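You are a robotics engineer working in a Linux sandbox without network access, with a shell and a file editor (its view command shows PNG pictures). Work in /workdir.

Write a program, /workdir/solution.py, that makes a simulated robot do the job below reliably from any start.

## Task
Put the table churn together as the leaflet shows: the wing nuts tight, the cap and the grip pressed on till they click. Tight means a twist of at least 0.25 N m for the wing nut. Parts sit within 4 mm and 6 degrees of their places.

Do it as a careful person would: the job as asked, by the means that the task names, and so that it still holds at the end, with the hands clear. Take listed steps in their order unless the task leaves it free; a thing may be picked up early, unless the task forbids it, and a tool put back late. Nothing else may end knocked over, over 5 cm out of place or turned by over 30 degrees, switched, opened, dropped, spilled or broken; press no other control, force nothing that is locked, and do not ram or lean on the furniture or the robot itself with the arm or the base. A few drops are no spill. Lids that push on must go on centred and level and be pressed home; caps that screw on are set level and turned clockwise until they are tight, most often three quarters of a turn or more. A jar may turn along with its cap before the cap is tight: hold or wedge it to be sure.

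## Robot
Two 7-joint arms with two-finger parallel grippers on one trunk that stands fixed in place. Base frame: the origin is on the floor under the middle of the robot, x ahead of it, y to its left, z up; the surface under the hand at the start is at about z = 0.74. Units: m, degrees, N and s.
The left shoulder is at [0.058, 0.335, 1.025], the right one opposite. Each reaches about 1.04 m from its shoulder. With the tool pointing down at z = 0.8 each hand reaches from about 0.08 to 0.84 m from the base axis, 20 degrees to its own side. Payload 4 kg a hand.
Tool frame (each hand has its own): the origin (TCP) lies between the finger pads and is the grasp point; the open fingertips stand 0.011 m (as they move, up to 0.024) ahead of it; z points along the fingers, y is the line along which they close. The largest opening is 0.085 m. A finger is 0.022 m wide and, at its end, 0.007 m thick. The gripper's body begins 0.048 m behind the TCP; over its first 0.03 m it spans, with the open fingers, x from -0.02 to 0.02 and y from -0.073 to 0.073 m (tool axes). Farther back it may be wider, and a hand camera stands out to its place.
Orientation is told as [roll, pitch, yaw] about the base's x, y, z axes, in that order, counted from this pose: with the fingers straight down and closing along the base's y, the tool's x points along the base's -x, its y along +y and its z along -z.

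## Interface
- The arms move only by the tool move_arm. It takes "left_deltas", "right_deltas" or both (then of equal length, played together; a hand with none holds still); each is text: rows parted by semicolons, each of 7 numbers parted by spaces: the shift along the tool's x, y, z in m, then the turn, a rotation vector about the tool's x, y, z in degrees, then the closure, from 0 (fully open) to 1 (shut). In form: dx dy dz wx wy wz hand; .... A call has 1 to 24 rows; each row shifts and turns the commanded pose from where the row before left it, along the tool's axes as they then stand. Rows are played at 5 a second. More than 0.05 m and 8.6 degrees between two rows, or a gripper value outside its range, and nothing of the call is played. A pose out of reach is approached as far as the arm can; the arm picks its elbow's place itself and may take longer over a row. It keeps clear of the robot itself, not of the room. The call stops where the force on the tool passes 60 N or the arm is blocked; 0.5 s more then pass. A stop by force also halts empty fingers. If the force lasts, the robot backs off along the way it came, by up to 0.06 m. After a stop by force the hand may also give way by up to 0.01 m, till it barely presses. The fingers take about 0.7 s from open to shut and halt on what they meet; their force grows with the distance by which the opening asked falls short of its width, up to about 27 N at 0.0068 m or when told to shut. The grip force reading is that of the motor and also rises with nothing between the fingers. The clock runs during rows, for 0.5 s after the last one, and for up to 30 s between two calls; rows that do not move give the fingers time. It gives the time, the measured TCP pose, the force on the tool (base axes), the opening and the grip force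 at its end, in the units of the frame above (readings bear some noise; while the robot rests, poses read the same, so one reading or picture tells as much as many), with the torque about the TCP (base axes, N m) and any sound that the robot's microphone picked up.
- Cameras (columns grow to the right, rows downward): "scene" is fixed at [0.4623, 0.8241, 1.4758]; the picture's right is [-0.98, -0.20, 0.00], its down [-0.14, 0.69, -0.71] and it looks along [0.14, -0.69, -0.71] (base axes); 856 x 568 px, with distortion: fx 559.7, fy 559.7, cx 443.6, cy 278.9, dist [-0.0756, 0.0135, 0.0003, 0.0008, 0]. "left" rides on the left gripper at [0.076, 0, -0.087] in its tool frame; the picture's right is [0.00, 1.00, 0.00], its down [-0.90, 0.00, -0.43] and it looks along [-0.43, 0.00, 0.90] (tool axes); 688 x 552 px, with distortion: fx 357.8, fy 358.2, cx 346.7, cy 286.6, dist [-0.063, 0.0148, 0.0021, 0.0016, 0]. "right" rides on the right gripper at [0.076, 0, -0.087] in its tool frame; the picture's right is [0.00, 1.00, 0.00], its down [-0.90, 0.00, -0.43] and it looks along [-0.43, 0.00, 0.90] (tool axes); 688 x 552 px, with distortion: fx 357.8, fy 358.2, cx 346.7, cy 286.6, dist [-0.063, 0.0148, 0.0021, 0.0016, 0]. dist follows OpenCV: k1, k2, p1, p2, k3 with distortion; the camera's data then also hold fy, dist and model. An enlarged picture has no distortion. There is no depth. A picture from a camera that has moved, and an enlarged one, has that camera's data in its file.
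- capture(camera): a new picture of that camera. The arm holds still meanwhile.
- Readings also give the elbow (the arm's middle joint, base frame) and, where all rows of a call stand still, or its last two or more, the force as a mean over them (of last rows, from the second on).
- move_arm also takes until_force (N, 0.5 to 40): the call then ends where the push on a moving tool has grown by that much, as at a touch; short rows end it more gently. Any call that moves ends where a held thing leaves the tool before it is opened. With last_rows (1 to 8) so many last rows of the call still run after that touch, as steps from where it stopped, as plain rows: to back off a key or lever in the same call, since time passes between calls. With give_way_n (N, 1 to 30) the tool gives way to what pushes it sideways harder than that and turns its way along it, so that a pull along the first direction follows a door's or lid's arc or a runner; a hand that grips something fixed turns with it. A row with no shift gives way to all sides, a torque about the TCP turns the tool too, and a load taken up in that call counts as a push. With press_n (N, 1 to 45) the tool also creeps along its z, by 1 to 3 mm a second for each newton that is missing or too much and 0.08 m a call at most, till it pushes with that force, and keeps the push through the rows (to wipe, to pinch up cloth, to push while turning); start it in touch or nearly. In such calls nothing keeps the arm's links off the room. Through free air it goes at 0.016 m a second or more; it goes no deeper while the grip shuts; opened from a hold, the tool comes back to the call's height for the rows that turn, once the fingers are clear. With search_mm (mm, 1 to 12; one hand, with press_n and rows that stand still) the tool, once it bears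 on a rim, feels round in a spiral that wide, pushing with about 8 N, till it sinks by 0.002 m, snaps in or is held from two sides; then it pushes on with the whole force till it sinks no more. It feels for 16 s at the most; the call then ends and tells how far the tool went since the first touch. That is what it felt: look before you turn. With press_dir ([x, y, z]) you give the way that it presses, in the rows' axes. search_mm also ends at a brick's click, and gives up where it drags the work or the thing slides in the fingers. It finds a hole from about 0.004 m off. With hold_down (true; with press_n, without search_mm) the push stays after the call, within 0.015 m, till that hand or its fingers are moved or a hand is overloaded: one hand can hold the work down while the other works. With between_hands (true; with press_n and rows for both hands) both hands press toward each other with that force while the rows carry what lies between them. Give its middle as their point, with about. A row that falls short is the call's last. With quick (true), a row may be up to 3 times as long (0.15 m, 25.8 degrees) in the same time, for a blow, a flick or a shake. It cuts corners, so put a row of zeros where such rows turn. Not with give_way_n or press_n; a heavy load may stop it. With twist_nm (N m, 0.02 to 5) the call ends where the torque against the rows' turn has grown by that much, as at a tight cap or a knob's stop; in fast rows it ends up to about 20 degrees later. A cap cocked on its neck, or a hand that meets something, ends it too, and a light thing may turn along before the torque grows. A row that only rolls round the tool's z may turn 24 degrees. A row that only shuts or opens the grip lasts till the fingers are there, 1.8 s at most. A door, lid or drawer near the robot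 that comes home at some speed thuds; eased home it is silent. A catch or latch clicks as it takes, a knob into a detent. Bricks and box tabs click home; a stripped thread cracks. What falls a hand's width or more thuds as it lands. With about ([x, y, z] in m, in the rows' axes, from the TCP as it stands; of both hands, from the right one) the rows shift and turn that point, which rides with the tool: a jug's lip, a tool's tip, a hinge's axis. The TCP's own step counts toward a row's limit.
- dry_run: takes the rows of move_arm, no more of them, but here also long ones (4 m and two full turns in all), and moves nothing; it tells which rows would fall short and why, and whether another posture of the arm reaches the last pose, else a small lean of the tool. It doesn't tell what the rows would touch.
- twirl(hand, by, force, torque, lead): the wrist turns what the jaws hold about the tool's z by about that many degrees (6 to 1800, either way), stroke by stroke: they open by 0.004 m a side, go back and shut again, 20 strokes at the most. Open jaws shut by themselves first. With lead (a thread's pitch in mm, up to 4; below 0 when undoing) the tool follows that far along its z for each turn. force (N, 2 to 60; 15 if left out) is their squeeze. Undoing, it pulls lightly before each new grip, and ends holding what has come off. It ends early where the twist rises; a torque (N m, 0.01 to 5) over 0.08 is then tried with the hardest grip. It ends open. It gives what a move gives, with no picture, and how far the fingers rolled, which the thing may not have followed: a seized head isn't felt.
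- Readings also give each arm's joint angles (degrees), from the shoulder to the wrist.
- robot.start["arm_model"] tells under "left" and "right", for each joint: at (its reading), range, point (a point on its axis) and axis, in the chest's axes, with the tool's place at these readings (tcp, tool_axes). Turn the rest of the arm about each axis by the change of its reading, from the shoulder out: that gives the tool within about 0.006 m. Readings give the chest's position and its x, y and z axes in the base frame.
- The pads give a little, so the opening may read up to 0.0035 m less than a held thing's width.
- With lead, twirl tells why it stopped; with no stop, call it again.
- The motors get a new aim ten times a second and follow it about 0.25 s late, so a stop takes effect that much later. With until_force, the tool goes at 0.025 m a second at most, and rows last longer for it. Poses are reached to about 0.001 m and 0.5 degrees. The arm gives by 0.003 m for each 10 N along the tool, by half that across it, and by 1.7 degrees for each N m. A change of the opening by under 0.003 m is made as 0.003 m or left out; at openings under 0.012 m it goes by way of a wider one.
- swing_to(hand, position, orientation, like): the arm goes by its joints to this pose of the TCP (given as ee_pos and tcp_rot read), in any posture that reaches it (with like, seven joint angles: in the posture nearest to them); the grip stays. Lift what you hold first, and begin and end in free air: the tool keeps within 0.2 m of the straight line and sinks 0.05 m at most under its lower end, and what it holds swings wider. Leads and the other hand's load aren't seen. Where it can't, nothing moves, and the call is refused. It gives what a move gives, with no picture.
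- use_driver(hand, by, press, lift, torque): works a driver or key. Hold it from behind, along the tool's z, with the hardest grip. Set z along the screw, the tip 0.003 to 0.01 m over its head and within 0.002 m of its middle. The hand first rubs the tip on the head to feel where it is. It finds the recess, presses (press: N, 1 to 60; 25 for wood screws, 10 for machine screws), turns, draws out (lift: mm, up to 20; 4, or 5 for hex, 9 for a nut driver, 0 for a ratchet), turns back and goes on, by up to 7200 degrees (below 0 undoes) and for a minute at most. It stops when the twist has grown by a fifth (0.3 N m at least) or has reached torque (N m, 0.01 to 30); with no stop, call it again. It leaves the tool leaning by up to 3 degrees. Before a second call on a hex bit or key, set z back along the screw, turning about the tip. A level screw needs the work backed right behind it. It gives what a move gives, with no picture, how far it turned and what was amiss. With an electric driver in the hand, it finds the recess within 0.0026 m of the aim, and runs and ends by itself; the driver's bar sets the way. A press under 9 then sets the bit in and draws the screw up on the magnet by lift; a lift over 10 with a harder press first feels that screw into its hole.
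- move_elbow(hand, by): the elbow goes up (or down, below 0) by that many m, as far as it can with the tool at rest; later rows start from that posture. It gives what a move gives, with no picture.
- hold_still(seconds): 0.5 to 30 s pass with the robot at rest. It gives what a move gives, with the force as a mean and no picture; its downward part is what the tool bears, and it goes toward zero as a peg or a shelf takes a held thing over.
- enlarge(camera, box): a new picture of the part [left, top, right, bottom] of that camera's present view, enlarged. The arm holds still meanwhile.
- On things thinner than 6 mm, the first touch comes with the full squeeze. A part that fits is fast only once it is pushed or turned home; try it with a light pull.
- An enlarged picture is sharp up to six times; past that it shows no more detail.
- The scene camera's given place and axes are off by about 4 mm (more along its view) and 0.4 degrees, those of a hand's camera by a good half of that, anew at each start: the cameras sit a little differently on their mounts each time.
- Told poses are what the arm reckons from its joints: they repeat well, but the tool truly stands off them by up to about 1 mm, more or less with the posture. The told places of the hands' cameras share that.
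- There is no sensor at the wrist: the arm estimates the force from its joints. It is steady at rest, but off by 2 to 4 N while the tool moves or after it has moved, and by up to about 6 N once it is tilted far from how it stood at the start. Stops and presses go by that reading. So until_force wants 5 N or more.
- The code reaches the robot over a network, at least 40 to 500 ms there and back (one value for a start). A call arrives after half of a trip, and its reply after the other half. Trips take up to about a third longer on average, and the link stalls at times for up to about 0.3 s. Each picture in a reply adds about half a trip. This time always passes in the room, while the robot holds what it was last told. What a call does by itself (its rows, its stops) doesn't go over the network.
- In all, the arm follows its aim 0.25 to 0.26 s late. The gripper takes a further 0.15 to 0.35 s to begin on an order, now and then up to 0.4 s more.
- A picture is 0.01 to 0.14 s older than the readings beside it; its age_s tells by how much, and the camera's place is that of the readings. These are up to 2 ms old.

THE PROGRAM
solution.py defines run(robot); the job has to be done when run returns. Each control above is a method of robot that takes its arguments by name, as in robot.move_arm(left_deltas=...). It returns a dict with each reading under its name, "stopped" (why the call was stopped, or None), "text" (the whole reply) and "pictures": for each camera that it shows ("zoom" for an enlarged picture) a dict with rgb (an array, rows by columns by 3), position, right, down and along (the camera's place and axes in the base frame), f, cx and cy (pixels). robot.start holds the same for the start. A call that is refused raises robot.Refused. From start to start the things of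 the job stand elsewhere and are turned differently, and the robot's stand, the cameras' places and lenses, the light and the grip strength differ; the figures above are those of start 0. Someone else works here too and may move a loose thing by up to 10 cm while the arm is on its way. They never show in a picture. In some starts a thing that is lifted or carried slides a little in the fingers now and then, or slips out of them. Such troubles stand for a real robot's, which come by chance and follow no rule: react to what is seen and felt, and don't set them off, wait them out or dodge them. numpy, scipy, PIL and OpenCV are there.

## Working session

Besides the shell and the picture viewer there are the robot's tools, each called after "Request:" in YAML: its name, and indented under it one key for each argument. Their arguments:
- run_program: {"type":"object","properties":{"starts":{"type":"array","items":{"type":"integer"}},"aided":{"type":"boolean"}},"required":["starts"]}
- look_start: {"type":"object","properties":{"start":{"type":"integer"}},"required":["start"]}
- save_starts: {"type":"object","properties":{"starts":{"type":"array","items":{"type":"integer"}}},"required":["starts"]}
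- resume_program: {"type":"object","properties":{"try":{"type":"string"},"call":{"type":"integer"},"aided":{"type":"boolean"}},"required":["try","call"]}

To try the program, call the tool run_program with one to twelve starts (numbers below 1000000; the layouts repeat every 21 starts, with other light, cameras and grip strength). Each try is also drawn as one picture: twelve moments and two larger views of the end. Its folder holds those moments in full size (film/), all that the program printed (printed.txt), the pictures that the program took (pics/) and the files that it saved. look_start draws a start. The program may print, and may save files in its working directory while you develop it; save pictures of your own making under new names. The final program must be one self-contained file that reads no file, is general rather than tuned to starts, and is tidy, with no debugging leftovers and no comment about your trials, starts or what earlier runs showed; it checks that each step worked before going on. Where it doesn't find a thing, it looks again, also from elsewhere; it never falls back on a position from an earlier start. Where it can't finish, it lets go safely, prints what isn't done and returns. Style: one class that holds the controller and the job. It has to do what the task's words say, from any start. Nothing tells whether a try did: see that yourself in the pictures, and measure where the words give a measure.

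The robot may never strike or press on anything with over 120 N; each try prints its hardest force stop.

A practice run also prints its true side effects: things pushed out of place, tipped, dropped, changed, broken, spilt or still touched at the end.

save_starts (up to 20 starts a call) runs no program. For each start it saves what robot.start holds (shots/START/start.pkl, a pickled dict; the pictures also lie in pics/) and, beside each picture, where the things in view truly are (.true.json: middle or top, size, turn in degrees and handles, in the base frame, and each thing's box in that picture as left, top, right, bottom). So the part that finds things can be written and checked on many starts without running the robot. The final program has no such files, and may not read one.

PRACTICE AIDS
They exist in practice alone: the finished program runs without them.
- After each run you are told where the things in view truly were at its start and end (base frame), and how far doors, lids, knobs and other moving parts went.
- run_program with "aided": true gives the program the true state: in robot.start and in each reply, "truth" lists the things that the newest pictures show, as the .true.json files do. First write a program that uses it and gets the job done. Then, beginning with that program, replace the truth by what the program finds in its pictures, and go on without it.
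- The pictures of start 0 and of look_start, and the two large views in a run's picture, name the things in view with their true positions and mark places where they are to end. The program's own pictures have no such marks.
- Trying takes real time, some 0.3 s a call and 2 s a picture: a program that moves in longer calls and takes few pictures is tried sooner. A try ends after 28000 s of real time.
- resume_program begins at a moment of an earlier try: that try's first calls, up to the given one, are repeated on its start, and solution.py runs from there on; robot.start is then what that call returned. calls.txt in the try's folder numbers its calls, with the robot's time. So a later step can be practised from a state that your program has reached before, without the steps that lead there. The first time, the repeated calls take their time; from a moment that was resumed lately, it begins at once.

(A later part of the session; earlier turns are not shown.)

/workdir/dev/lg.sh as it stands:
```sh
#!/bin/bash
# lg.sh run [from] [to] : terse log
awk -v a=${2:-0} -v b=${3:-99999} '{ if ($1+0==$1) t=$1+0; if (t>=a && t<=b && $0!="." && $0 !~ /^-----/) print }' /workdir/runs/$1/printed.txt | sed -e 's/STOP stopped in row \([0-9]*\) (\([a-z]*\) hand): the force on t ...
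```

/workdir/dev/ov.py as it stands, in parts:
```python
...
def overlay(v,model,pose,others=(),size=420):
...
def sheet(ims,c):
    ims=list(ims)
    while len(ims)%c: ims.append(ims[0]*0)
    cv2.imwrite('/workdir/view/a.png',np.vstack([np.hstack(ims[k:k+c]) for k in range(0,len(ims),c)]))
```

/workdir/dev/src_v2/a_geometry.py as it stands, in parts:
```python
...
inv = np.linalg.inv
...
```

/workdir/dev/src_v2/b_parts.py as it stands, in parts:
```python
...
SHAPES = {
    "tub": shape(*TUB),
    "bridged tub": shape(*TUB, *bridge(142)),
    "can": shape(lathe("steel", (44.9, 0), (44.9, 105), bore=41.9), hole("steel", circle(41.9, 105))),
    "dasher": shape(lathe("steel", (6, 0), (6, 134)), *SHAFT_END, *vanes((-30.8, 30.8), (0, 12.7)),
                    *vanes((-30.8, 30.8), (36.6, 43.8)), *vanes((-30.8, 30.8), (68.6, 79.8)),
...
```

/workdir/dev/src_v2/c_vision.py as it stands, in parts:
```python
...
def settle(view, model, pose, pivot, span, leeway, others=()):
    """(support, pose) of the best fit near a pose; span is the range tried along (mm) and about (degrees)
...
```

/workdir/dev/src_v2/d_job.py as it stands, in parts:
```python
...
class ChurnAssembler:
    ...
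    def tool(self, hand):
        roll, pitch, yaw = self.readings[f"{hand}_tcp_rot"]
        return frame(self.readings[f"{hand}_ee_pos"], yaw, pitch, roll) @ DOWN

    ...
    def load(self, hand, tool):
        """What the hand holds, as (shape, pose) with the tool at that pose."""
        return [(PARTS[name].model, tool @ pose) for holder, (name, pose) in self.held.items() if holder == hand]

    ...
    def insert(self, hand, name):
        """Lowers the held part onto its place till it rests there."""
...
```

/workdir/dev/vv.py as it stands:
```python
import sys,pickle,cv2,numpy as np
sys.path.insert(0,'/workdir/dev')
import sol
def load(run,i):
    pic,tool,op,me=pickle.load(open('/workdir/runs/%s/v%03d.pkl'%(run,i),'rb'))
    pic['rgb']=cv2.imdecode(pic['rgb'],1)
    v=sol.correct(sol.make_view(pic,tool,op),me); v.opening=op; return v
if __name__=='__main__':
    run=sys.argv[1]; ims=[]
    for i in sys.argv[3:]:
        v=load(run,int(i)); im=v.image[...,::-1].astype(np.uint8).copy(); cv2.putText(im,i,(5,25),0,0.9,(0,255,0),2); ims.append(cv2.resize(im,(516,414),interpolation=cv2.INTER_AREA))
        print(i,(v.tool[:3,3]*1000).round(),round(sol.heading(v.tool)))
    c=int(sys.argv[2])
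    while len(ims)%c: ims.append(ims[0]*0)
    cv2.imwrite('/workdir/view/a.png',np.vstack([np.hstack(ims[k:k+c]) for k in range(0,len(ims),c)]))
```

```bash
cd /workdir && W=170 dev/lg.sh 022_start0 140 250 | cut -c1-170 | head -60
```

```text
 146.9 fit#24 v25 dasher 0.86 [619.1 364.8 743.9] y15.6 l0.0 moved [-0.4 -0.1 0.2] [0. 0. 0.1]
 152.2 lower from [0. 0.1 76. ] to [-0.1 0.6 -0.9] tcp [619. 365.4 875. ] y15.9 l0.2 F [-0.3 0.8 0.2] Mz 0.05 o 40.0 J [-26, 51, -46, 75, 37, 68, 142]
 153.7 shut tcp [619.2 365. 875.2] y15.9 l0.1 F [0. -0.1 0. ] Mz 0.05 o 12.1 J [-26, 51, -46, 75, 37, 69, 142]
 157.4 fit#25 v26 dasher 0.30 [541.8 117.2 922.1] y8.5 l0.5 moved [0.4 0.4 -0.7] [0.1 -0.5 1.1]
 157.4 fit#26 v26 dasher 0.30 [541.8 117.2 922.1] y8.5 l0.5 moved [0.4 0.4 -0.7] [0.1 -0.5 1.1]
 157.4 fit#27 v27 tub 0.81 [523.3 80.7 739.9] y99.6 l0.0 moved [0.4 -0. 0.1] [0. -0. -0.]
 159.5 fit#28 v28 dasher 0.31 [521.4 80. 925.3] y8.6 l0.2 moved [1.4 0.3 -3. ] [-0.1 0.2 0.9]
 159.5 fit#29 v28 dasher 0.31 [523.2 80.3 922.3] y8.6 l0.1 moved [0.2 0.3 -0.1] [-0.1 -0.1 0.8]
 163.1 touch 23
 168.2 touch 3
 169.4 lower from [-0.1 -0.2 113.9] to [-1. -0.2 11.7] tcp [524.3 79.2 891.9] y11.7 l0.4 F [0.3 0.4 -1.3] Mz -0.02 o 12.1 J [3, 46, -47, 81, 35, 68, 113]
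 170.4 touch 3
 171.5 touch 3
 172.7 lower from [-0.5 -0.2 13.2] to [-0.3 -0.4 11.3] tcp [526.3 79. 891.5] y14.8 l0.4 F [0.1 1. -1. ] Mz -0.01 o 12.1 J [3, 46, -46, 80, 34, 67, 111]
 173.7 touch 3
 174.8 touch 3
 176.0 lower from [0.6 0.5 13.9] to [0.3 0.6 11.2] tcp [524.3 80. 891.4] y8.5 l0.1 F [-0.6 -0.2 -0.6] Mz -0.04 o 12.1 J [2, 46, -47, 81, 35, 67, 116]
 177.2 touch 3
 178.3 touch 3
 179.5 lower from [-0.3 -0.4 13.4] to [-0.4 -0.5 11.1] tcp [524.9 80.2 891.3] y17.8 l0.4 F [-0.8 1.4 -0.4] Mz -0.03 o 12.1 J [3, 46, -45, 81, 33, 67, 108]
 180.7 touch 3
 181.8 touch 3
 183.0 lower from [0.7 0.8 13.7] to [0.3 0.5 11.1] tcp [525.6 78.6 891.3] y5.6 l0.1 F [1. 0.8 0. ] Mz -0.04 o 12.1 J [2, 46, -48, 81, 36, 67, 118]
 185.4 fit#30 v29 dasher 0.25 [541.9 118.8 922. ] y8.6 l0.4 moved [0.1 -0.1 -0.4] [-0.1 -0.2 1.2]
 185.4 fit#31 v29 dasher 0.25 [547.2 119.8 910.4] y8.9 l1.9 moved [-1. 0.2 11.1] [0.1 -2.5 0.9]
Trouble: the dasher does not sit in the fingers as it should
 190.1 touch 14
 193.4 touch 3
 194.6 lower from [-0.3 0.5 68.3] to [0.2 -0. 12.9] tcp [621.8 364.7 877.2] y13.1 l0.0 F [-0.6 -0.8 -0.7] Mz 0.03 o 11.7 J [-26, 51, -46, 74, 36, 69, 145]
 200.3 search v30 dasher 0.4s 0.62 [621.6 365.1 743.8] y3.6 l0.0 | 0.16 [615.5 351.5 742.9] y33.4 l0.0
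 200.3 search v30 dasher 0.7s 0.16 [633. 444.2 770.8] y-85.4 l89.0 | 0.10 [563.9 331.5 773.9] y8.7 l90.6
 200.3 fit#32 v31 dasher 0.84 [621.6 365.5 743.9] y3.6 l0.0 moved [0. 0.4 0.1] [0. 0. 0.]
 200.3 search v30 lid 0.0s 0.95 [557.2 467.6 743.9] y0.1 l0.0 | 0.21 [551.8 468.7 743.2] y0.4 l0.0
 200.3 lift dasher [621.6 365.5 743.9] y3.6 l0.0 tool [621.6 365.5 875.9] y3.6 l0.0 wind 1 slant -0 effort 0.00
 204.5 fit#33 v32 dasher 0.84 [621.6 365.5 743.8] y3.6 l0.0 moved [-0. -0. -0.1] [0. 0. 0.]
 210.3 lower from [0.3 -0. 76. ] to [-1. -0.1 -1.5] tcp [620.6 365.3 874.3] y4.0 l0.4 F [0. 0.6 -1.3] Mz 0.05 o 40.0 J [-26, 52, -47, 73, 38, 70, 153]
 211.7 shut tcp [621. 365.5 875.6] y4.0 l0.4 F [0.4 -0.1 -0.8] Mz -0.01 o 12.1 J [-26, 52, -47, 73, 38, 70, 153]
 215.5 fit#34 v33 dasher 0.73 [543.4 118.2 921.4] y9.2 l0.6 moved [-1. 0.5 0.2] [0.1 -0.3 0.3]
 215.5 fit#35 v34 tub 0.84 [523.1 80.5 739.7] y99.6 l0.0 moved [-0.2 0.3 -0.2] [0. -0. 0.]
 217.4 fit#36 v35 dasher 0.70 [522.8 80.1 921.8] y9.7 l0.2 moved [-0.4 -0.1 -0.1] [0.1 -0. 0.1]
 219.0 touch 24
 224.4 touch 3
 225.6 lower from [0.4 0.4 114. ] to [0.5 0.7 5.7] tcp [522.4 79.5 889.6] y10.0 l0.4 F [0.9 0.2 -1.2] Mz 0.09 o 12.1 J [3, 46, -45, 81, 33, 67, 115]
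 230.8 fit#37 v36 tub 0.83 [523.2 80.7 739.6] y99.6 l0.0 moved [0.2 -0.1 -0.2] [0. -0. 0.]
 230.8 fit#38 v37 dasher 0.79 [522.8 80.8 757. ] y9.5 l0.1 moved [-0.2 1. -0.6] [0. 0.1 -0.1]
 230.8 TRUE churn tub [0.524, 0.08, 0.825] 100.0 0 [0.74, 0.91]
 230.8 TRUE dasher [0.523, 0.08, 0.84] -80.0 0 [0.758, 0.922]
 230.8 === fit lid real 237 cpu 34
 235.6 search v38 lid 0.2s 0.92 [556.5 467.3 743.9] y-0.3 l0.0 | 0.18 [547.9 467.6 743. ] y-0.2 l0.0
 235.6 fit#39 v39 lid 0.97 [556.6 467.7 744.4] y-0.4 l0.0 moved [0. 0.4 0.5] [0. 0. -0.1]
 235.6 lift lid [556.6 467.7 744.4] y-0.4 l0.0 tool [556.6 467.7 781.5] y29.6 l0.0 wind 15 slant 0 effort 0.01
 240.0 fit#40 v40 lid 0.02 [550.2 461.2 745.1] y0.4 l0.0 moved [-6.3 -6.5 0.7] [0. 0. 0.8]
 240.0 search v40 lid 0.1s 0.03 [546.1 460.6 744.3] y-0.9 l0.0 | 0.02 [555.1 459.2 742.9] y2.2 l0.0
 240.0 fit#41 v40 lid 0.03 [542.2 460.6 747.9] y-1.5 l1.6 moved [-3.8 -0.3 3.6] [1.6 0.4 -0.6]
Trouble: the lid is no longer where it was
 245.9 search v41 lid 0.2s 0.07 [571.3 451.6 742.9] y-0.0 l0.0 | 0.05 [541.7 454.7 743. ] y0.1 l0.0
 245.9 search v41 lid 0.1s 0.92 [548.5 395. 743.1] y0.1 l0.0 | 0.91 [548. 395.3 743.8] y-0.0 l0.0
 245.9 fit#42 v42 lid 0.97 [548.1 395.8 744. ] y-0.3 l0.0 moved [-0.4 0.8 0.9] [0. -0. -0.3]
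 245.9 lift lid [548.1 395.8 744. ] y-0.3 l0.0 tool [548.1 395.8 781.1] y14.7 l0.0 wind 8 slant 0 effort 0.01
```

```bash
cd /workdir && W=230 dev/lg.sh 022_start2 0 80 | head -40; grep REACH runs/022_start2/printed.txt | head -2; grep -n "out of reach" runs/022_start2/calls.txt | head -3 | cut -c1-400
```

```text
 0.0 === bring_tub_near real 0 cpu 1
 5.2 search v1 tub 3.5s 0.82 [564.1 98.2 737.9] y27.9 l0.0 | 0.16 [554.3 101. 739.7] y24.8 l0.0
 5.2 fit#1 v1 tub 0.82 [564.1 98.2 737.8] y27.9 l0.0 moved [0. 0. -0.1] [-0. 0. -0.]
 11.5 fit#2 v2 tub 0.75 [564.2 98.2 737.4] y27.9 l0.0 moved [0.1 -0.1 -0.5] [-0. 0. 0.1]
 11.5 slide left [564.2 98.2 737.4] y27.9 l0.0 -> [514.2 98.2 737.4] y-22.1 l0.0 strain 0.075 -> 0.000
 22.6 fit#3 v3 tub 0.78 [563.9 101.1 736.9] y27.8 l0.0 moved [1.1 2.7 -0.5] [0. 0. -0.2]
 28.9 lower from [-0.1 0.1 95.7] to [0.2 0.4 0.5] tcp [491. 124.2 850.4] y-107.3 l0.3 F [-0.9 0.3 1.9] Mz 0.24 o 39.9 J [42, 36, 26, 96, -20, 51, -80]
 30.3 shut tcp [493.3 122.5 851.4] y-107.7 l1.5 F [0.9 -0.5 2.2] Mz -0.09 o 10.9 J [43, 36, 26, 98, -20, 49, -80]
 32.5 REACH left hand out of reach, approached as far as the arm can: row 1 (row 1: the arm can't take that pose from this posture; 
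 45.5 fit#4 v4 tub 0.18 [526.3 100.8 739.8] y-13.3 l0.0 moved [7.5 3.2 -0.2] [0. -0. 6.7]
 47.2 search v5 tub 3.5s 0.81 [527.7 110.7 737.8] y172.8 l0.0 | 0.11 [617.4 5.7 739.9] y29.9 l0.0
 47.2 fit#5 v5 tub 0.81 [527.7 110.7 737.7] y-7.2 l0.0 moved [0. 0. -0.1] [0. 0. 0.]
 53.3 fit#6 v6 tub 0.86 [527.9 111.1 737.7] y-7.3 l0.0 moved [0.1 0.4 -0.1] [-0. 0. -0.1]
 53.3 slide left [527.9 111.1 737.7] y-7.3 l0.0 -> [517.9 111.1 737.7] y-32.3 l0.0 strain 0.031 -> 0.000
 60.7 fit#7 v7 tub 0.73 [530. 112.5 738.3] y-6.9 l0.0 moved [2. 1.7 0.6] [0. -0. 0.4]
 66.9 lower from [-0.7 -0.7 94.4] to [0.2 0.4 -0.3] tcp [470. 65.8 851. ] y127.7 l0.2 F [0.1 -0.5 1. ] Mz 0.26 o 40.3 J [29, 36, -5, 93, 4, 50, 16]
 68.3 shut tcp [470.1 66.1 851.5] y127.9 l1.3 F [-0.8 -0.7 1.4] Mz 0.15 o 10.9 J [30, 36, -4, 94, 5, 49, 14]
 77.5 fit#8 v8 tub 0.83 [513.3 117. 737.8] y-25.4 l0.0 moved [-9.1 0.3 -2.2] [-0. 0. 6.3]
 77.5 === calibrate_camera right real 66 cpu 12
  32.5   REACH left hand out of reach, approached as far as the arm can: row 1 (row 1: the arm can't take that pose from this posture; 
 708.7   REACH right hand out of reach, approached as far as the arm can: row 8 (row 8: joint 6 at its end (1 is at the shoulder); shor
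```

```bash
cd /workdir && cat > dev/refit.py <<'EOF'
import sys,pickle; sys.path.insert(0,'/workdir/dev')
from ov import *
def fitargs(run,n):
    vid,name,pose,pivot,span,leeway,others=pickle.load(open('/workdir/runs/%s/f%03d.pkl'%(run,n),'rb'))
    return load(run,vid),SHAPES[name],pose,pivot,span,leeway,[(SHAPES[m],p) for m,p in others]
def moved(pose,found,pivot):
    d=inv(pivot)@found@inv(pose)@pivot
    return '%s %s'%((d[:3,3]*1000).round(1),Rotation.from_matrix(d[:3,:3]).as_rotvec(degrees=True).round(1))
if __name__=='__main__':
    ims=[]
    for a in sys.argv[2:]:
        run,ns=a.split(':')
        for n in ns.split(','):
            v,m,pose,pivot,span,lee,oth=fitargs(run,int(n)); s,f=settle(v,m,pose,pivot,span,lee,oth); print(run,n,'%.2f'%s,moved(pose,f,pivot)); ims.append(overlay(v,m,f,oth))
    sheet(ims,int(sys.argv[1]))
EOF
cat > /tmp/t.py <<'EOF'
import sys; sys.path.insert(0,'/workdir/dev')
from refit import *
ims=[]
for n in (25,28,30):
    v,m,pose,pivot,span,lee,oth=fitargs('022_start0',n)
    s,f=settle(v,m,pose,pivot,span,lee,oth); print('%.2f'%s,moved(pose,f,pivot)); ims.append(overlay(v,m,f,oth))
    t=time.time(); s,f=settle(v,m,pose,pivot,(4,0,4,0,4,45),(5,.5,5,.5,4,9),oth); print(' %.2f'%s,moved(pose,f,pivot),time.time()-t); ims.append(overlay(v,m,f,oth))
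sheet(ims[:4],4)
EOF
OMP_NUM_THREADS=1 python3 /tmp/t.py
```

```text
0.30 [ 0.5  0.3 -0.7] [ 0.1 -0.5  1.2]
 0.68 [-0.6  0.4  2.2] [0.  0.4 5.8] 1.2831408977508545
0.31 [ 0.3  0.3 -0.2] [-0.1 -0.1  0.8]
 0.66 [-0.5  0.3  2.2] [-0.1  1.   4.6] 1.0577526092529297
0.25 [ 3.9  0.  -1. ] [-0.2 -2.6  0.8]
 0.66 [-1.8 -0.3  4.9] [0.  0.7 7.3] 1.0588295459747314
```

View /workdir/view/a.png

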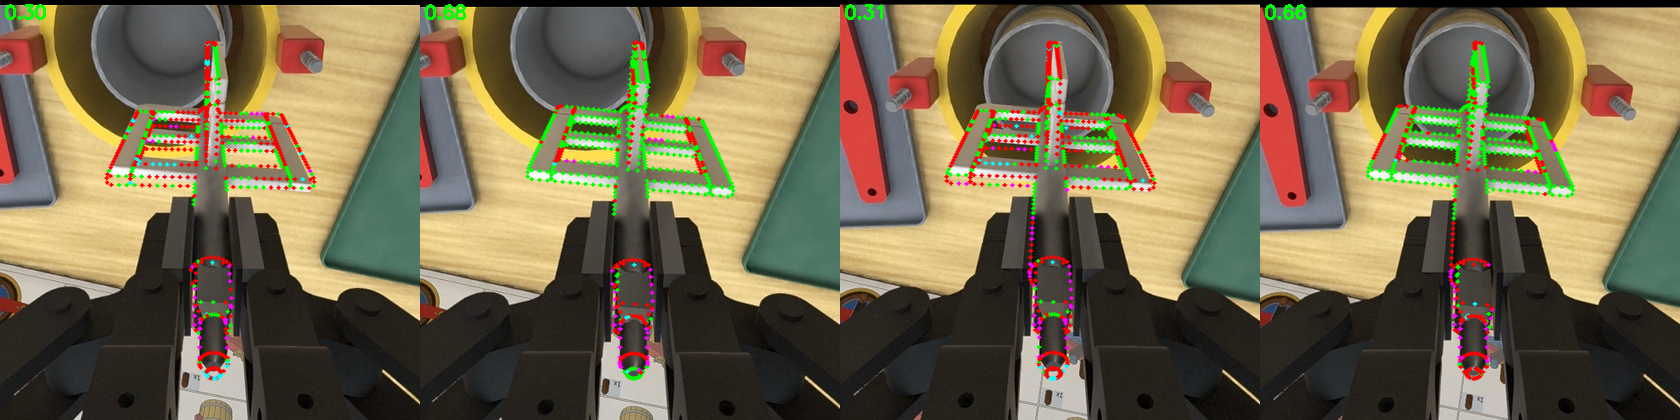

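```bash
cd /workdir && cat > dev/weak.sh <<'EOF'
#!/bin/bash
# weak.sh threshold runs... : fits under a threshold
th=$1; shift
for r in "$@"; do echo "## $r"; grep "fit#" $r/printed.txt | sed -e 's/bridged tub/bridgedtub/; s/shaft end/shaftend/; s/  */ /g; s/\[ /[/g; s/^ //' | awk -v th=$th '$5<th {s=$1" "$2" "$3" "$4" "$5; for(i=9;i<=NF;i++) s=s" "$i; print s}'; done
EOF
chmod +x dev/weak.sh; dev/weak.sh 0.56 runs/022_start* | cut -c1-110
```

```text
## runs/022_start0
157.4 fit#25 v26 dasher 0.30 y8.5 l0.5 moved [0.4 0.4 -0.7] [0.1 -0.5 1.1]
157.4 fit#26 v26 dasher 0.30 y8.5 l0.5 moved [0.4 0.4 -0.7] [0.1 -0.5 1.1]
159.5 fit#28 v28 dasher 0.31 y8.6 l0.2 moved [1.4 0.3 -3. ] [-0.1 0.2 0.9]
159.5 fit#29 v28 dasher 0.31 y8.6 l0.1 moved [0.2 0.3 -0.1] [-0.1 -0.1 0.8]
185.4 fit#30 v29 dasher 0.25 ] y8.6 l0.4 moved [0.1 -0.1 -0.4] [-0.1 -0.2 1.2]
185.4 fit#31 v29 dasher 0.25 y8.9 l1.9 moved [-1. 0.2 11.1] [0.1 -2.5 0.9]
240.0 fit#40 v40 lid 0.02 y0.4 l0.0 moved [-6.3 -6.5 0.7] [0. 0. 0.8]
240.0 fit#41 v40 lid 0.03 y-1.5 l1.6 moved [-3.8 -0.3 3.6] [1.6 0.4 -0.6]
528.3 fit#65 v68 bridgedtub 0.07 y105.0 l0.0 moved [7.6 7.3 -0.1] [0. -0. 5.3]
## runs/022_start1
## runs/022_start2
45.5 fit#4 v4 tub 0.18 y-13.3 l0.0 moved [7.5 3.2 -0.2] [0. -0. 6.7]
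620.4 fit#66 v70 shaftend 0.52 y63.5 l0.2 moved [0.1 -0.4 -0.3] [0. -0.2 -0.4]
## runs/022_start3
122.5 fit#17 v18 can 0.39 y62.9 l0.1 moved [0.5 0.6 4.7] [-0.2 -0.2 -0.3]
122.5 fit#18 v18 can 0.43 ] y62.3 l0.7 moved [-1.5 0.5 8.5] [-0. 0.6 0.3]
125.3 fit#20 v20 can 0.38 y61.6 l0.2 moved [-1.8 -0.1 3.8] [-0.2 0.3 1.2]
125.3 fit#21 v20 can 0.42 y62.2 l0.8 moved [-2.1 0.2 4.1] [0.2 0.9 0.6]
## runs/022_start5
## runs/022_start8
421.8 fit#55 v58 bridgedtub 0.08 y113.9 l0.0 moved [-6.1 7.3 0.3] [0. -0. -6.8]
581.9 fit#61 v65 crank 0.24 y-156.9 l0.0 moved [-2.8 -1.8 2.7] [-0. -0. 0.5]
581.9 fit#62 v65 crank 0.24 y-156.9 l0.2 moved [-0.6 -0.5 0.5] [0.2 0. -0. ]
581.9 fit#63 v66 crank 0.22 y-102.4 l0.0 moved [0.1 -0.3 1.1] [0. 0. -1.1]
581.9 fit#64 v66 crank 0.26 y-103.0 l1.3 moved [-6.9 -4.8 6.7] [-1.3 0.2 -0.7]
605.6 fit#68 v71 bridgedtub 0.07 y107.6 l0.0 moved [-7.5 -7.6 0.1] [0. -0. -1.4]
682.7 fit#77 v81 shaftend 0.48 y26.3 l0.1 moved [1.4 -0.6 -0.6] [-0.1 -0.2 0.6]
793.4 fit#93 v99 grip 0.49 y-19.8 l1.2 moved [0.4 1. -0.5] [-0.6 0.8 1.2]
793.4 fit#94 v99 grip 0.48 ] y-18.6 l1.0 moved [0.7 1. -0.9] [-0.6 0.4 0. ]
```

```bash
cd /workdir && W=150 dev/lg.sh 022_start3 112 140 | sed -e 's/ J .*//'; W=150 dev/lg.sh 022_start8 578 604 | sed -e 's/ J .*//'; OMP_NUM_THREADS=1 python3 dev/refit.py 3 022_start3:17,18,21 022_start8:61,64,93
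```

```text
 116.4 lower from [-0.1 -0.3 48. ] to [0. -0.1 -0.2] tcp [595.4 432.3 844.5] y13.8 l0.1 F [-1.2 -0.2 3.5] Mz 0.07 o 30.1
 117.7 shut tcp [595.3 432.3 844.5] y13.7 l0.1 F [-2.3 -0.1 4.5] Mz 0.04 o 4.0
 122.5 fit#17 v18 can 0.39 [512.3 52.1 915.8] y62.9 l0.1 moved [0.5 0.6 4.7] [-0.2 -0.2 -0.3]
 122.5 fit#18 v18 can 0.43 [512.8 52.4 912. ] y62.3 l0.7 moved [-1.5 0.5 8.5] [-0. 0.6 0.3]
 122.5 fit#19 v19 tub 0.83 [543.7 21.3 740.1] y77.7 l0.0 moved [0.5 -0.1 0.1] [-0. 0. -0.]
 125.3 fit#20 v20 can 0.38 [544.1 22.3 918.5] y61.6 l0.2 moved [-1.8 -0.1 3.8] [-0.2 0.3 1.2]
 125.3 fit#21 v20 can 0.42 [544.3 22.1 918.4] y62.2 l0.8 moved [-2.1 0.2 4.1] [0.2 0.9 0.6]
 129.8 lower from [0.4 -0.1 34. ] to [-0.2 -0.2 4.1] tcp [501.3 29. 861.5] y78.8 l0.4 F [-4.5 -2.3 6.7] Mz 0.00 o 4.0
 136.8 fit#22 v21 tub 0.86 [543.6 20.6 740. ] y77.7 l0.0 moved [-0.7 -0. -0.1] [0. 0. 0.]
 136.8 fit#23 v22 can 0.93 [543.5 20.7 754.1] y62.9 l0.1 moved [-0.2 -0. 0.1] [0.1 -0. 0.2]
 136.8 TRUE churn tub [0.543, 0.021, 0.825] 77.0 0 [0.74, 0.91]
 136.8 TRUE cream can [0.543, 0.021, 0.806] -13.0 0 [0.754, 0.859]
 136.8 === fit dasher real 120 cpu 15
 581.9 search v64 crank 1.2s 0.33 [833.4 -20.9 742.9] y-157.4 l0.0 | 0.30 [825.2 -25.4 743.2] y-101.3 l0.0
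 581.9 fit#61 v65 crank 0.24 [830.5 -22.5 745.6] y-156.9 l0.0 moved [-2.8 -1.8 2.7] [-0. -0. 0.5]
 581.9 search v65 crank 0.1s 0.23 [831.2 -22.7 745.3] y-157.6 l0.0
 581.9 fit#62 v65 crank 0.24 [829.9 -22.9 746.1] y-156.9 l0.2 moved [-0.6 -0.5 0.5] [0.2 0. -0. ]
 581.9 fit#63 v66 crank 0.22 [825.8 -25.7 744.2] y-102.4 l0.0 moved [0.1 -0.3 1.1] [0. 0. -1.1]
 581.9 search v66 crank 0.1s 0.17 [835. -19.4 742. ] y-127.0 l0.0 | 0.11 [824.7 -20.7 740.3] y-104.5 l0.0
 581.9 fit#64 v66 crank 0.26 [819.1 -31.2 750.3] y-103.0 l1.3 moved [-6.9 -4.8 6.7] [-1.3 0.2 -0.7]
 586.0 search v67 crank 1.8s 0.85 [430.9 -221.4 744.2] y16.1 l0.0 | 0.42 [426.8 -222.9 744. ] y16.7 l0.0
 586.0 fit#65 v68 crank 0.88 [431.1 -221.5 744.6] y16.1 l0.0 moved [0.2 -0.1 0.4] [0. 0. -0.1]
 586.0 search v67 cap 0.0s 0.98 [547.6 -179.8 742.7] y-0.1 l0.0 | 0.98 [547.6 -179.8 742.7] y-0.1 l0.0
 586.0 search v67 grip 0.0s 0.30 [545.1 -230.7 743. ] y0.1 l0.0 | 0.25 [553.7 -244. 742.9] y-0.2 l0.0
 586.0 search v67 grip 0.1s 0.90 [558.5 -211.8 752.4] y-102.5 l90.2 | 0.90 [558.5 -211.8 752.4] y-102.5 l90.2
 586.0 lift crank [431.1 -221.5 744.6] y16.1 l0.0 tool [431.1 -221.5 770.9] y16.1 l0.0 wind 1 slant -0 effort 0.00
 592.5 fit#66 v69 crank 0.89 [430.9 -221.7 744. ] y16.1 l0.0 moved [-0.2 -0.2 -0.6] [0. 0. -0.]
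 599.5 lower from [0.3 0.4 61.5] to [-0.6 0.1 1.1] tcp [430.3 -221.6 771.4] y16.1 l0.3 F [0.3 -1. 0.8] Mz 0.09 o 46.2
 601.2 shut tcp [430.3 -221.7 771.5] y16.1 l0.3 F [0.1 -0.9 0.7] Mz 0.08 o 28.1
022_start3 17 0.39 [0.5 0.6 4.6] [-0.2 -0.2 -0.3]
022_start3 18 0.43 [-1.5  0.5  8.5] [-0.   0.6  0.2]
022_start3 21 0.42 [-2.1  0.2  4.1] [0.2 0.9 0.6]
022_start8 61 0.24 [-2.9 -1.9  2.7] [-0.  -0.   0.5]
022_start8 64 0.26 [-4.9 -3.6  4.8] [-0.9  0.2 -0.6]
022_start8 93 0.47 [ 0.5  1.  -0.6] [-0.6  0.7  1.1]
```

View /workdir/view/a.png

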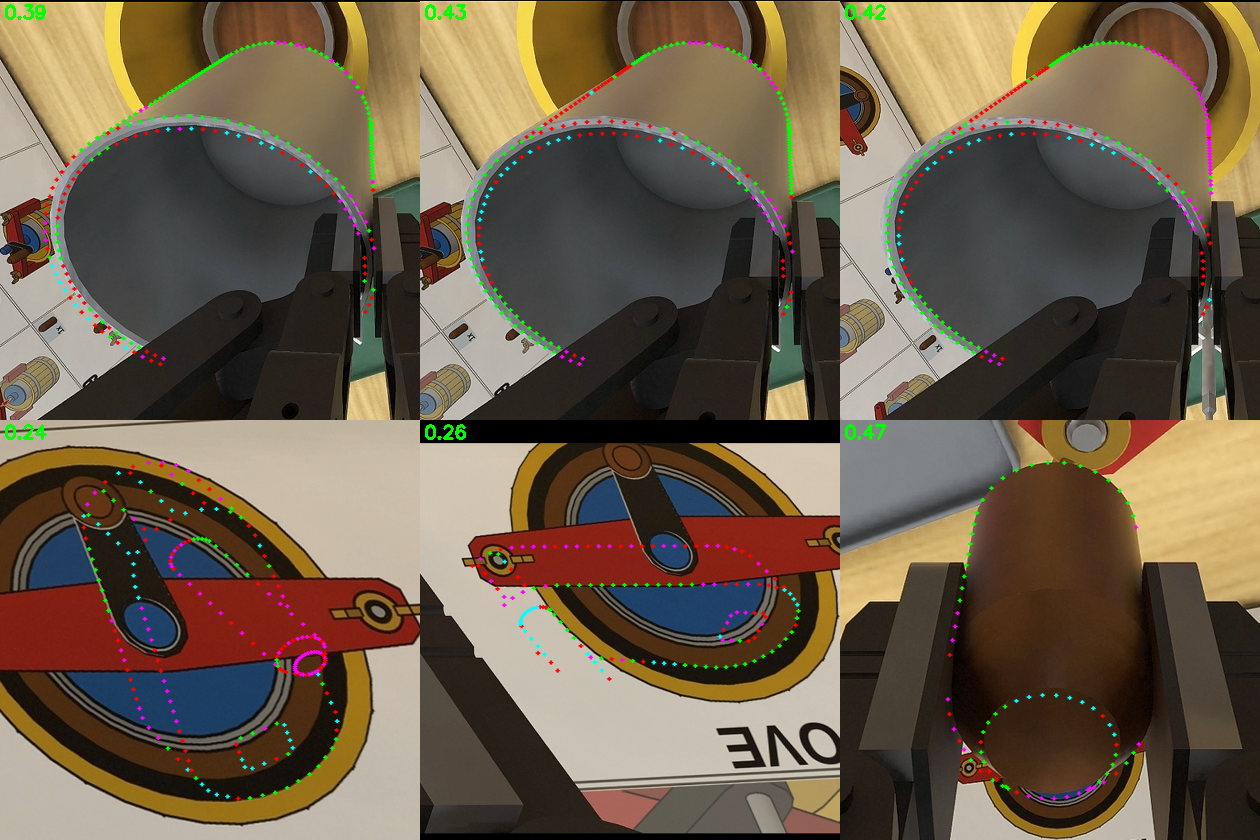

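```bash
cd /workdir && cat > /tmp/t.py <<'EOF'
import sys; sys.path.insert(0,'/workdir/dev')
from refit import *
ims=[]
v,m,pose0,pivot0,span,lee,oth=fitargs('022_start3',17)
ih=inv(v.tool)@pose0
for n in (17,20):
    v,m,pose,pivot,span,lee,oth=fitargs('022_start3',n); pose=v.tool@ih
    for span,lee in (((10,0,14,6,10,0),(5,.5,5,4,4,2)),((10,3,14,6,10,0),(5,3,5,4,4,2))):
        t=time.time(); s,f=settle(v,m,pose,pivot,span,lee,oth); print(' %.2f'%s,moved(pose,f,pivot),'%.1f'%(time.time()-t), v.opening)
        for k in range(3):
            s,f=settle(v,m,f,pivot,(0,0,0,0,0,0),lee,oth); print('    %.2f'%s,moved(pose,f,pivot))
        ims.append(overlay(v,m,f,oth))
sheet(ims[:4],4)
EOF
OMP_NUM_THREADS=1 python3 /tmp/t.py; for s in 0 1 2 5 8; do grep "fit#.* can " runs/022_start$s/printed.txt | sed -n 3,4p | sed -e 's/  */ /g' | cut -c1-120; done
```

```text
 0.41 [-1.9  0.4 11.1] [-0.1  1.1 -1. ] 0.1 0.004
    0.39 [-1.3  0.4 11.1] [-0.   1.3 -1.8]
    0.38 [-1.   0.4 11.1] [-0.   1.3 -2.2]
    0.40 [-0.8  0.4 11.1] [-0.   1.3 -2.6]
 0.46 [-0.7 -1.3 11.3] [-0.6  0.2 -0.5] 0.0 0.004
    0.45 [-0.7 -1.3 10.6] [-0.8  0.2 -0.2]
    0.46 [-0.7 -1.3 10.6] [-0.8  0.2 -0.2]
    0.45 [-0.5 -1.3 10.6] [-0.8  0.2 -0.4]
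 0.37 [-1.5  0.7 11.2] [-0.2  1.2 -1.4] 0.1 0.004
    0.37 [-0.9  0.7 11.4] [-0.1  1.4 -2.3]
    0.38 [-0.6  0.6 11.3] [-0.1  1.4 -2.8]
    0.40 [-0.2  0.6 11.4] [-0.1  1.4 -3.3]
 0.45 [-1.  -1.4 11.4] [-0.9  0.3 -0. ] 0.0 0.004
    0.44 [-0.7 -1.1 10.8] [-0.9  0.3 -0.1]
    0.43 [-0.6 -1.  10.8] [-0.9  0.3 -0.2]
    0.44 [-0.6 -1.  10.8] [-0.9  0.3 -0.3]
 105.6 fit#17 v17 can 0.88 [701.2 453.8 743.5] y3.8 l0.3 moved [-0.9 -0.2 -1.2] [-0.6 0.4 1.7]
 118.5 fit#18 v18 can 0.73 [481.3 99. 920. ] y85.8 l0.4 moved [ 0.5 0.8 -1.1] [-0.1 -0.3 -1.2]
 111.1 fit#17 v18 can 0.65 [532.1 87.4 921.8] y-21.9 l0.7 moved [ 0.7 1.2 -0.8] [-0.2 -0.5 0. ]
 111.1 fit#18 v18 can 0.65 [532.1 87.4 921.8] y-21.9 l0.7 moved [ 0.7 1.2 -0.8] [-0.2 -0.5 0. ]
 155.8 fit#21 v22 can 0.58 [550.6 138.5 921.1] y-40.4 l0.7 moved [ 0.8 -0.7 1.3] [ 0.2 -0.2 0.1]
 155.8 fit#22 v22 can 0.58 [550.6 138.5 921.1] y-40.6 l0.7 moved [ 0.9 -0.7 1.3] [ 0.2 -0.2 0.3]
 123.5 fit#17 v18 can 0.59 [540.2 38.7 920.4] y27.3 l0.5 moved [0. 0.2 1.8] [-0.6 -0.3 -0.8]
 123.5 fit#18 v18 can 0.58 [540.2 38.7 920.4] y27.0 l0.5 moved [-0.2 0.2 1.8] [-0.6 -0.3 -0.5]
 109.1 fit#17 v18 can 0.67 [501.3 88.7 920.3] y90.5 l0.2 moved [-0.1 1.1 1. ] [-0. -0.2 -0.4]
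 109.1 fit#18 v18 can 0.62 [501.3 88.7 919.2] y91.0 l0.3 moved [-0. 0.9 2. ] [-0.2 -0.1 -0.9]
```

View /workdir/view/a.png

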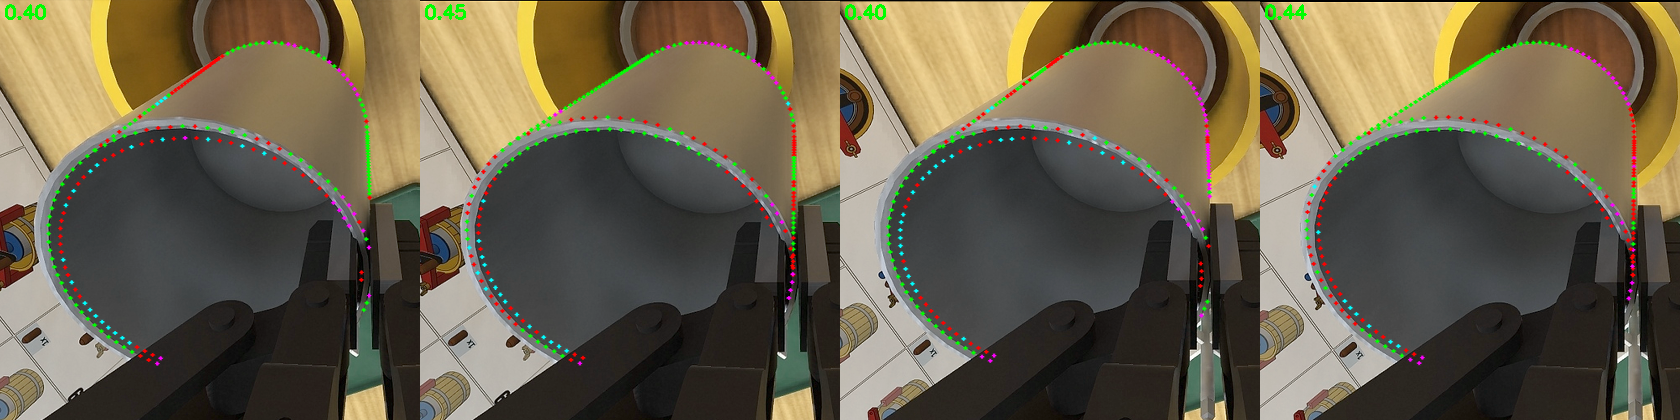

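```bash
cd /workdir && W=200 dev/lg.sh 022_start2 672 750 | grep -v "play" | cut -c1-190 | head -40; grep -h "joint 6" runs/022_start2/printed.txt | head -1; grep -m3 -o "joint 6 at its end[^)]*)[^)]*)" runs/022_start2/calls.txt
```

```text
 672.7 TRUE churn tub [0.514, 0.119, 0.825] 154.0 0 [0.74, 0.91]
 672.7 TRUE shaft cap [0.515, 0.121, 0.92] -117.0 0 [0.911, 0.928]
 672.7 === fit grip real 822 cpu 43
 677.3 search v81 grip 0.3s 0.28 [545.5 -230.9 743. ] y0.1 l0.0 | 0.20 [550.5 -211.1 743.1] y-0.0 l0.0
 677.3 search v81 grip 0.1s 0.97 [561.2 -200.2 752.4] y-104.8 l90.5 | 0.48 [556.4 -198.8 755.3] y-98.1 l90.6
 677.3 fit#78 v82 grip 0.94 [561.4 -199.6 753.6] y-104.7 l91.2 moved [0.2 0.6 0.8] [0.5 -1.2 0.1]
 677.3 lift grip [561.4 -199.6 753.6] y-104.7 l91.2 tool [551.1 -238.3 766.8] y-104.7 l51.2 wind 87 slant -40 effort 0.07
 686.6 fit#79 v83 grip 0.88 [560.1 -199.5 754.4] y-105.0 l89.9 moved [-1.4 0.1 1.4] [-1.9 -1.6 -0.3]
 692.1 lower from [-9.4 -32. 27.8] to [1. -0.5 -0.1] tcp [550.7 -238.3 768.6] y-105.0 l49.7 F [3.6 -1.5 -5.7] Mz 0.60 o 43.0 J [-40, 62, -35, 104, -39, 29, 133]
 693.9 shut tcp [550.5 -238.4 768.6] y-105.0 l49.7 F [3.6 -1.4 -5.6] Mz 0.60 o 24.1 J [-40, 62, -35, 104, -39, 29, 133]
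 696.1 fit#80 v84 grip 0.97 [561.2 -199.9 966.3] y-105.0 l93.3 moved [-1.1 0.2 1.1] [-0.2 3.6 -0.1]
 702.5 touch 15
 706.2 touch 3
 707.3 lower from [-0.6 -0.2 67.1] to [-0.7 0.6 6. ] tcp [558.6 -205. 781.3] y-117.0 l43.6 F [-2.3 0.3 2. ] Mz 0.15 o 24.1 J [37, 73, 29, 48, 0, 95, 43]
 708.7 REACH right hand out of reach, approached as far as the arm can: row 8 (row 8: joint 6 at its end (1 is at the shoulder); shor
 712.4 REACH right hand out of reach, approached as far as the arm can: row 1 (row 1: joint 6 at its end (1 is at the shoulder); shor
 713.2 search v85 grip 0.1s 0.92 [552.1 -218.1 741.1] y-2.2 l0.0 | 0.35 [550.5 -221.3 743. ] y-0.1 l0.0
 713.2 fit#81 v86 grip 0.85 [552.3 -218.2 741.7] y-4.8 l0.0 moved [0.2 -0.1 0.6] [-0. 0. -2.6]
 713.2 lift grip [552.3 -218.2 741.7] y-4.8 l0.0 tool [552.3 -218.2 785.2] y10.2 l0.0 wind 3 slant -0 effort 0.00
 715.4 REACH right hand out of reach, approached as far as the arm can: row 1 (row 1: joint 6 at its end (1 is at the shoulder); shor
 718.2 fit#82 v87 grip 0.86 [552.6 -217.2 743.3] y-9.4 l0.0 moved [0.3 1. 1.6] [-0. -0. -4.6]
 726.5 lower from [0.2 0.4 45.8] to [0.5 0.2 -0.9] tcp [553.1 -217. 785.9] y9.8 l0.0 F [-1. -1.7 -0.2] Mz 0.09 o 43.0 J [0, 46, -20, 92, 20, 44, 160]
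 728.3 shut tcp [553.1 -217. 785.9] y9.8 l0.0 F [-1.1 -1.6 -0.1] Mz 0.09 o 24.8 J [0, 46, -20, 92, 20, 44, 160]
 732.3 fit#83 v88 grip 0.79 [572.2 56.4 954.9] y-40.2 l0.5 moved [0.6 1.4 -0.6] [-0.1 -0.4 -0.4]
 732.3 fit#84 v89 bridged tub 0.71 [515.4 121.1 740.1] y-25.1 l0.0 moved [0.3 -0.3 0.1] [-0. 0. 0.6]
 732.3 fit#85 v90 crank 0.83 [516.4 121.9 896. ] y-26.8 l0.2 moved [-0.6 0.5 -0. ] [0. 0. -1.1]
 735.1 fit#86 v91 grip 0.73 [565.3 97.2 952.3] y-39.4 l0.1 moved [0.4 -0.1 0.4] [-0.1 -0.1 -0.7]
 738.5 touch 10
 741.3 touch 3
 742.7 lower from [0.6 -0.2 41.8] to [0.3 0.7 6.2] tcp [566.3 96. 954.5] y-26.1 l0.4 F [-0.3 -0.3 0.4] Mz 0.10 o 24.8 J [35, 56, -15, 33, 12, 91, 109]
 746.8 HEARD snap
 708.7   REACH right hand out of reach, approached as far as the arm can: row 8 (row 8: joint 6 at its end (1 is at the shoulder); shor
```

```bash
cd /workdir && python3 - <<'EOF'
import pickle,numpy as np
s=pickle.load(open('shots/0/start.pkl','rb'))
am=s['arm_model']
for h in ('left','right'):
    print(h, type(am[h]))
    print(am[h])
EOF
```

```text
left <class 'dict'>
{'at': [-21.22, 21.55, -62.46, 87.39, 19.19, 82.68, 137.97], 'range': [[-175.0, 175.0], [-126.0, 126.0], [-175.0, 175.0], [2.0, 145.0], [-175.0, 175.0], [-117.0, 117.0], [-175.0, 175.0]], 'point': [[0.06, 0.33, -0.1284], [0.0581, 0.335, 0.0], [0.1278, 0.3689, 0.1957], [0.196, 0.3923, 0.3934], [0.3457, 0.2492, 0.369], [0.4236, 0.1787, 0.3555], [0.4236, 0.1786, 0.188]], 'axis': [[0.0, 0.0, -1.0], [-0.362, 0.9322, 0.0], [0.3424, 0.133, 0.9301], [0.6014, 0.7295, -0.3257], [0.7367, -0.6641, -0.1272], [0.6696, 0.7427, 0.0003], [0.0003, 0.0001, -1.0]], 'slides': [False, False, False, False, False, False, False], 'tcp': [0.4236, 0.1786, 0.046], 'tool_axes': [[-1.0, 0.0002, -0.0003], [0.0002, 1.0, 0.0001], [0.0003, 0.0001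, -1.0]]}
right <class 'dict'>
{'at': [-26.06, 31.42, -62.39, 86.2, 28.05, 79.3, 141.92], 'range': [[-175.0, 175.0], [-126.0, 126.0], [-175.0, 175.0], [2.0, 145.0], [-175.0, 175.0], [-117.0, 117.0], [-175.0, 175.0]], 'point': [[0.06, -0.33, -0.1284], [0.0576, -0.3348, 0.0], [0.1534, -0.3887, 0.1795], [0.2488, -0.4322, 0.362], [0.4071, -0.3011, 0.3265], [0.489, -0.2369, 0.3069], [0.4891, -0.2366, 0.1395]], 'axis': [[0.0, 0.0, 1.0], [0.4394, 0.8983, 0.0], [-0.4683, 0.2291, -0.8534], [-0.4756, 0.7486, 0.4619], [-0.774, -0.6057, 0.1845], [-0.6163, 0.7875, -0.0002], [-0.001, -0.0005, 1.0]], 'slides': [False, False, False, False, False, False, False], 'tcp': [0.4892, -0.2366, -0.0026], 'tool_axes': [[-1.0, 0.0007, -0.001], [0.0007, 1.0, 0.0005], [0.001, 0.0005, -1.0]]}
```

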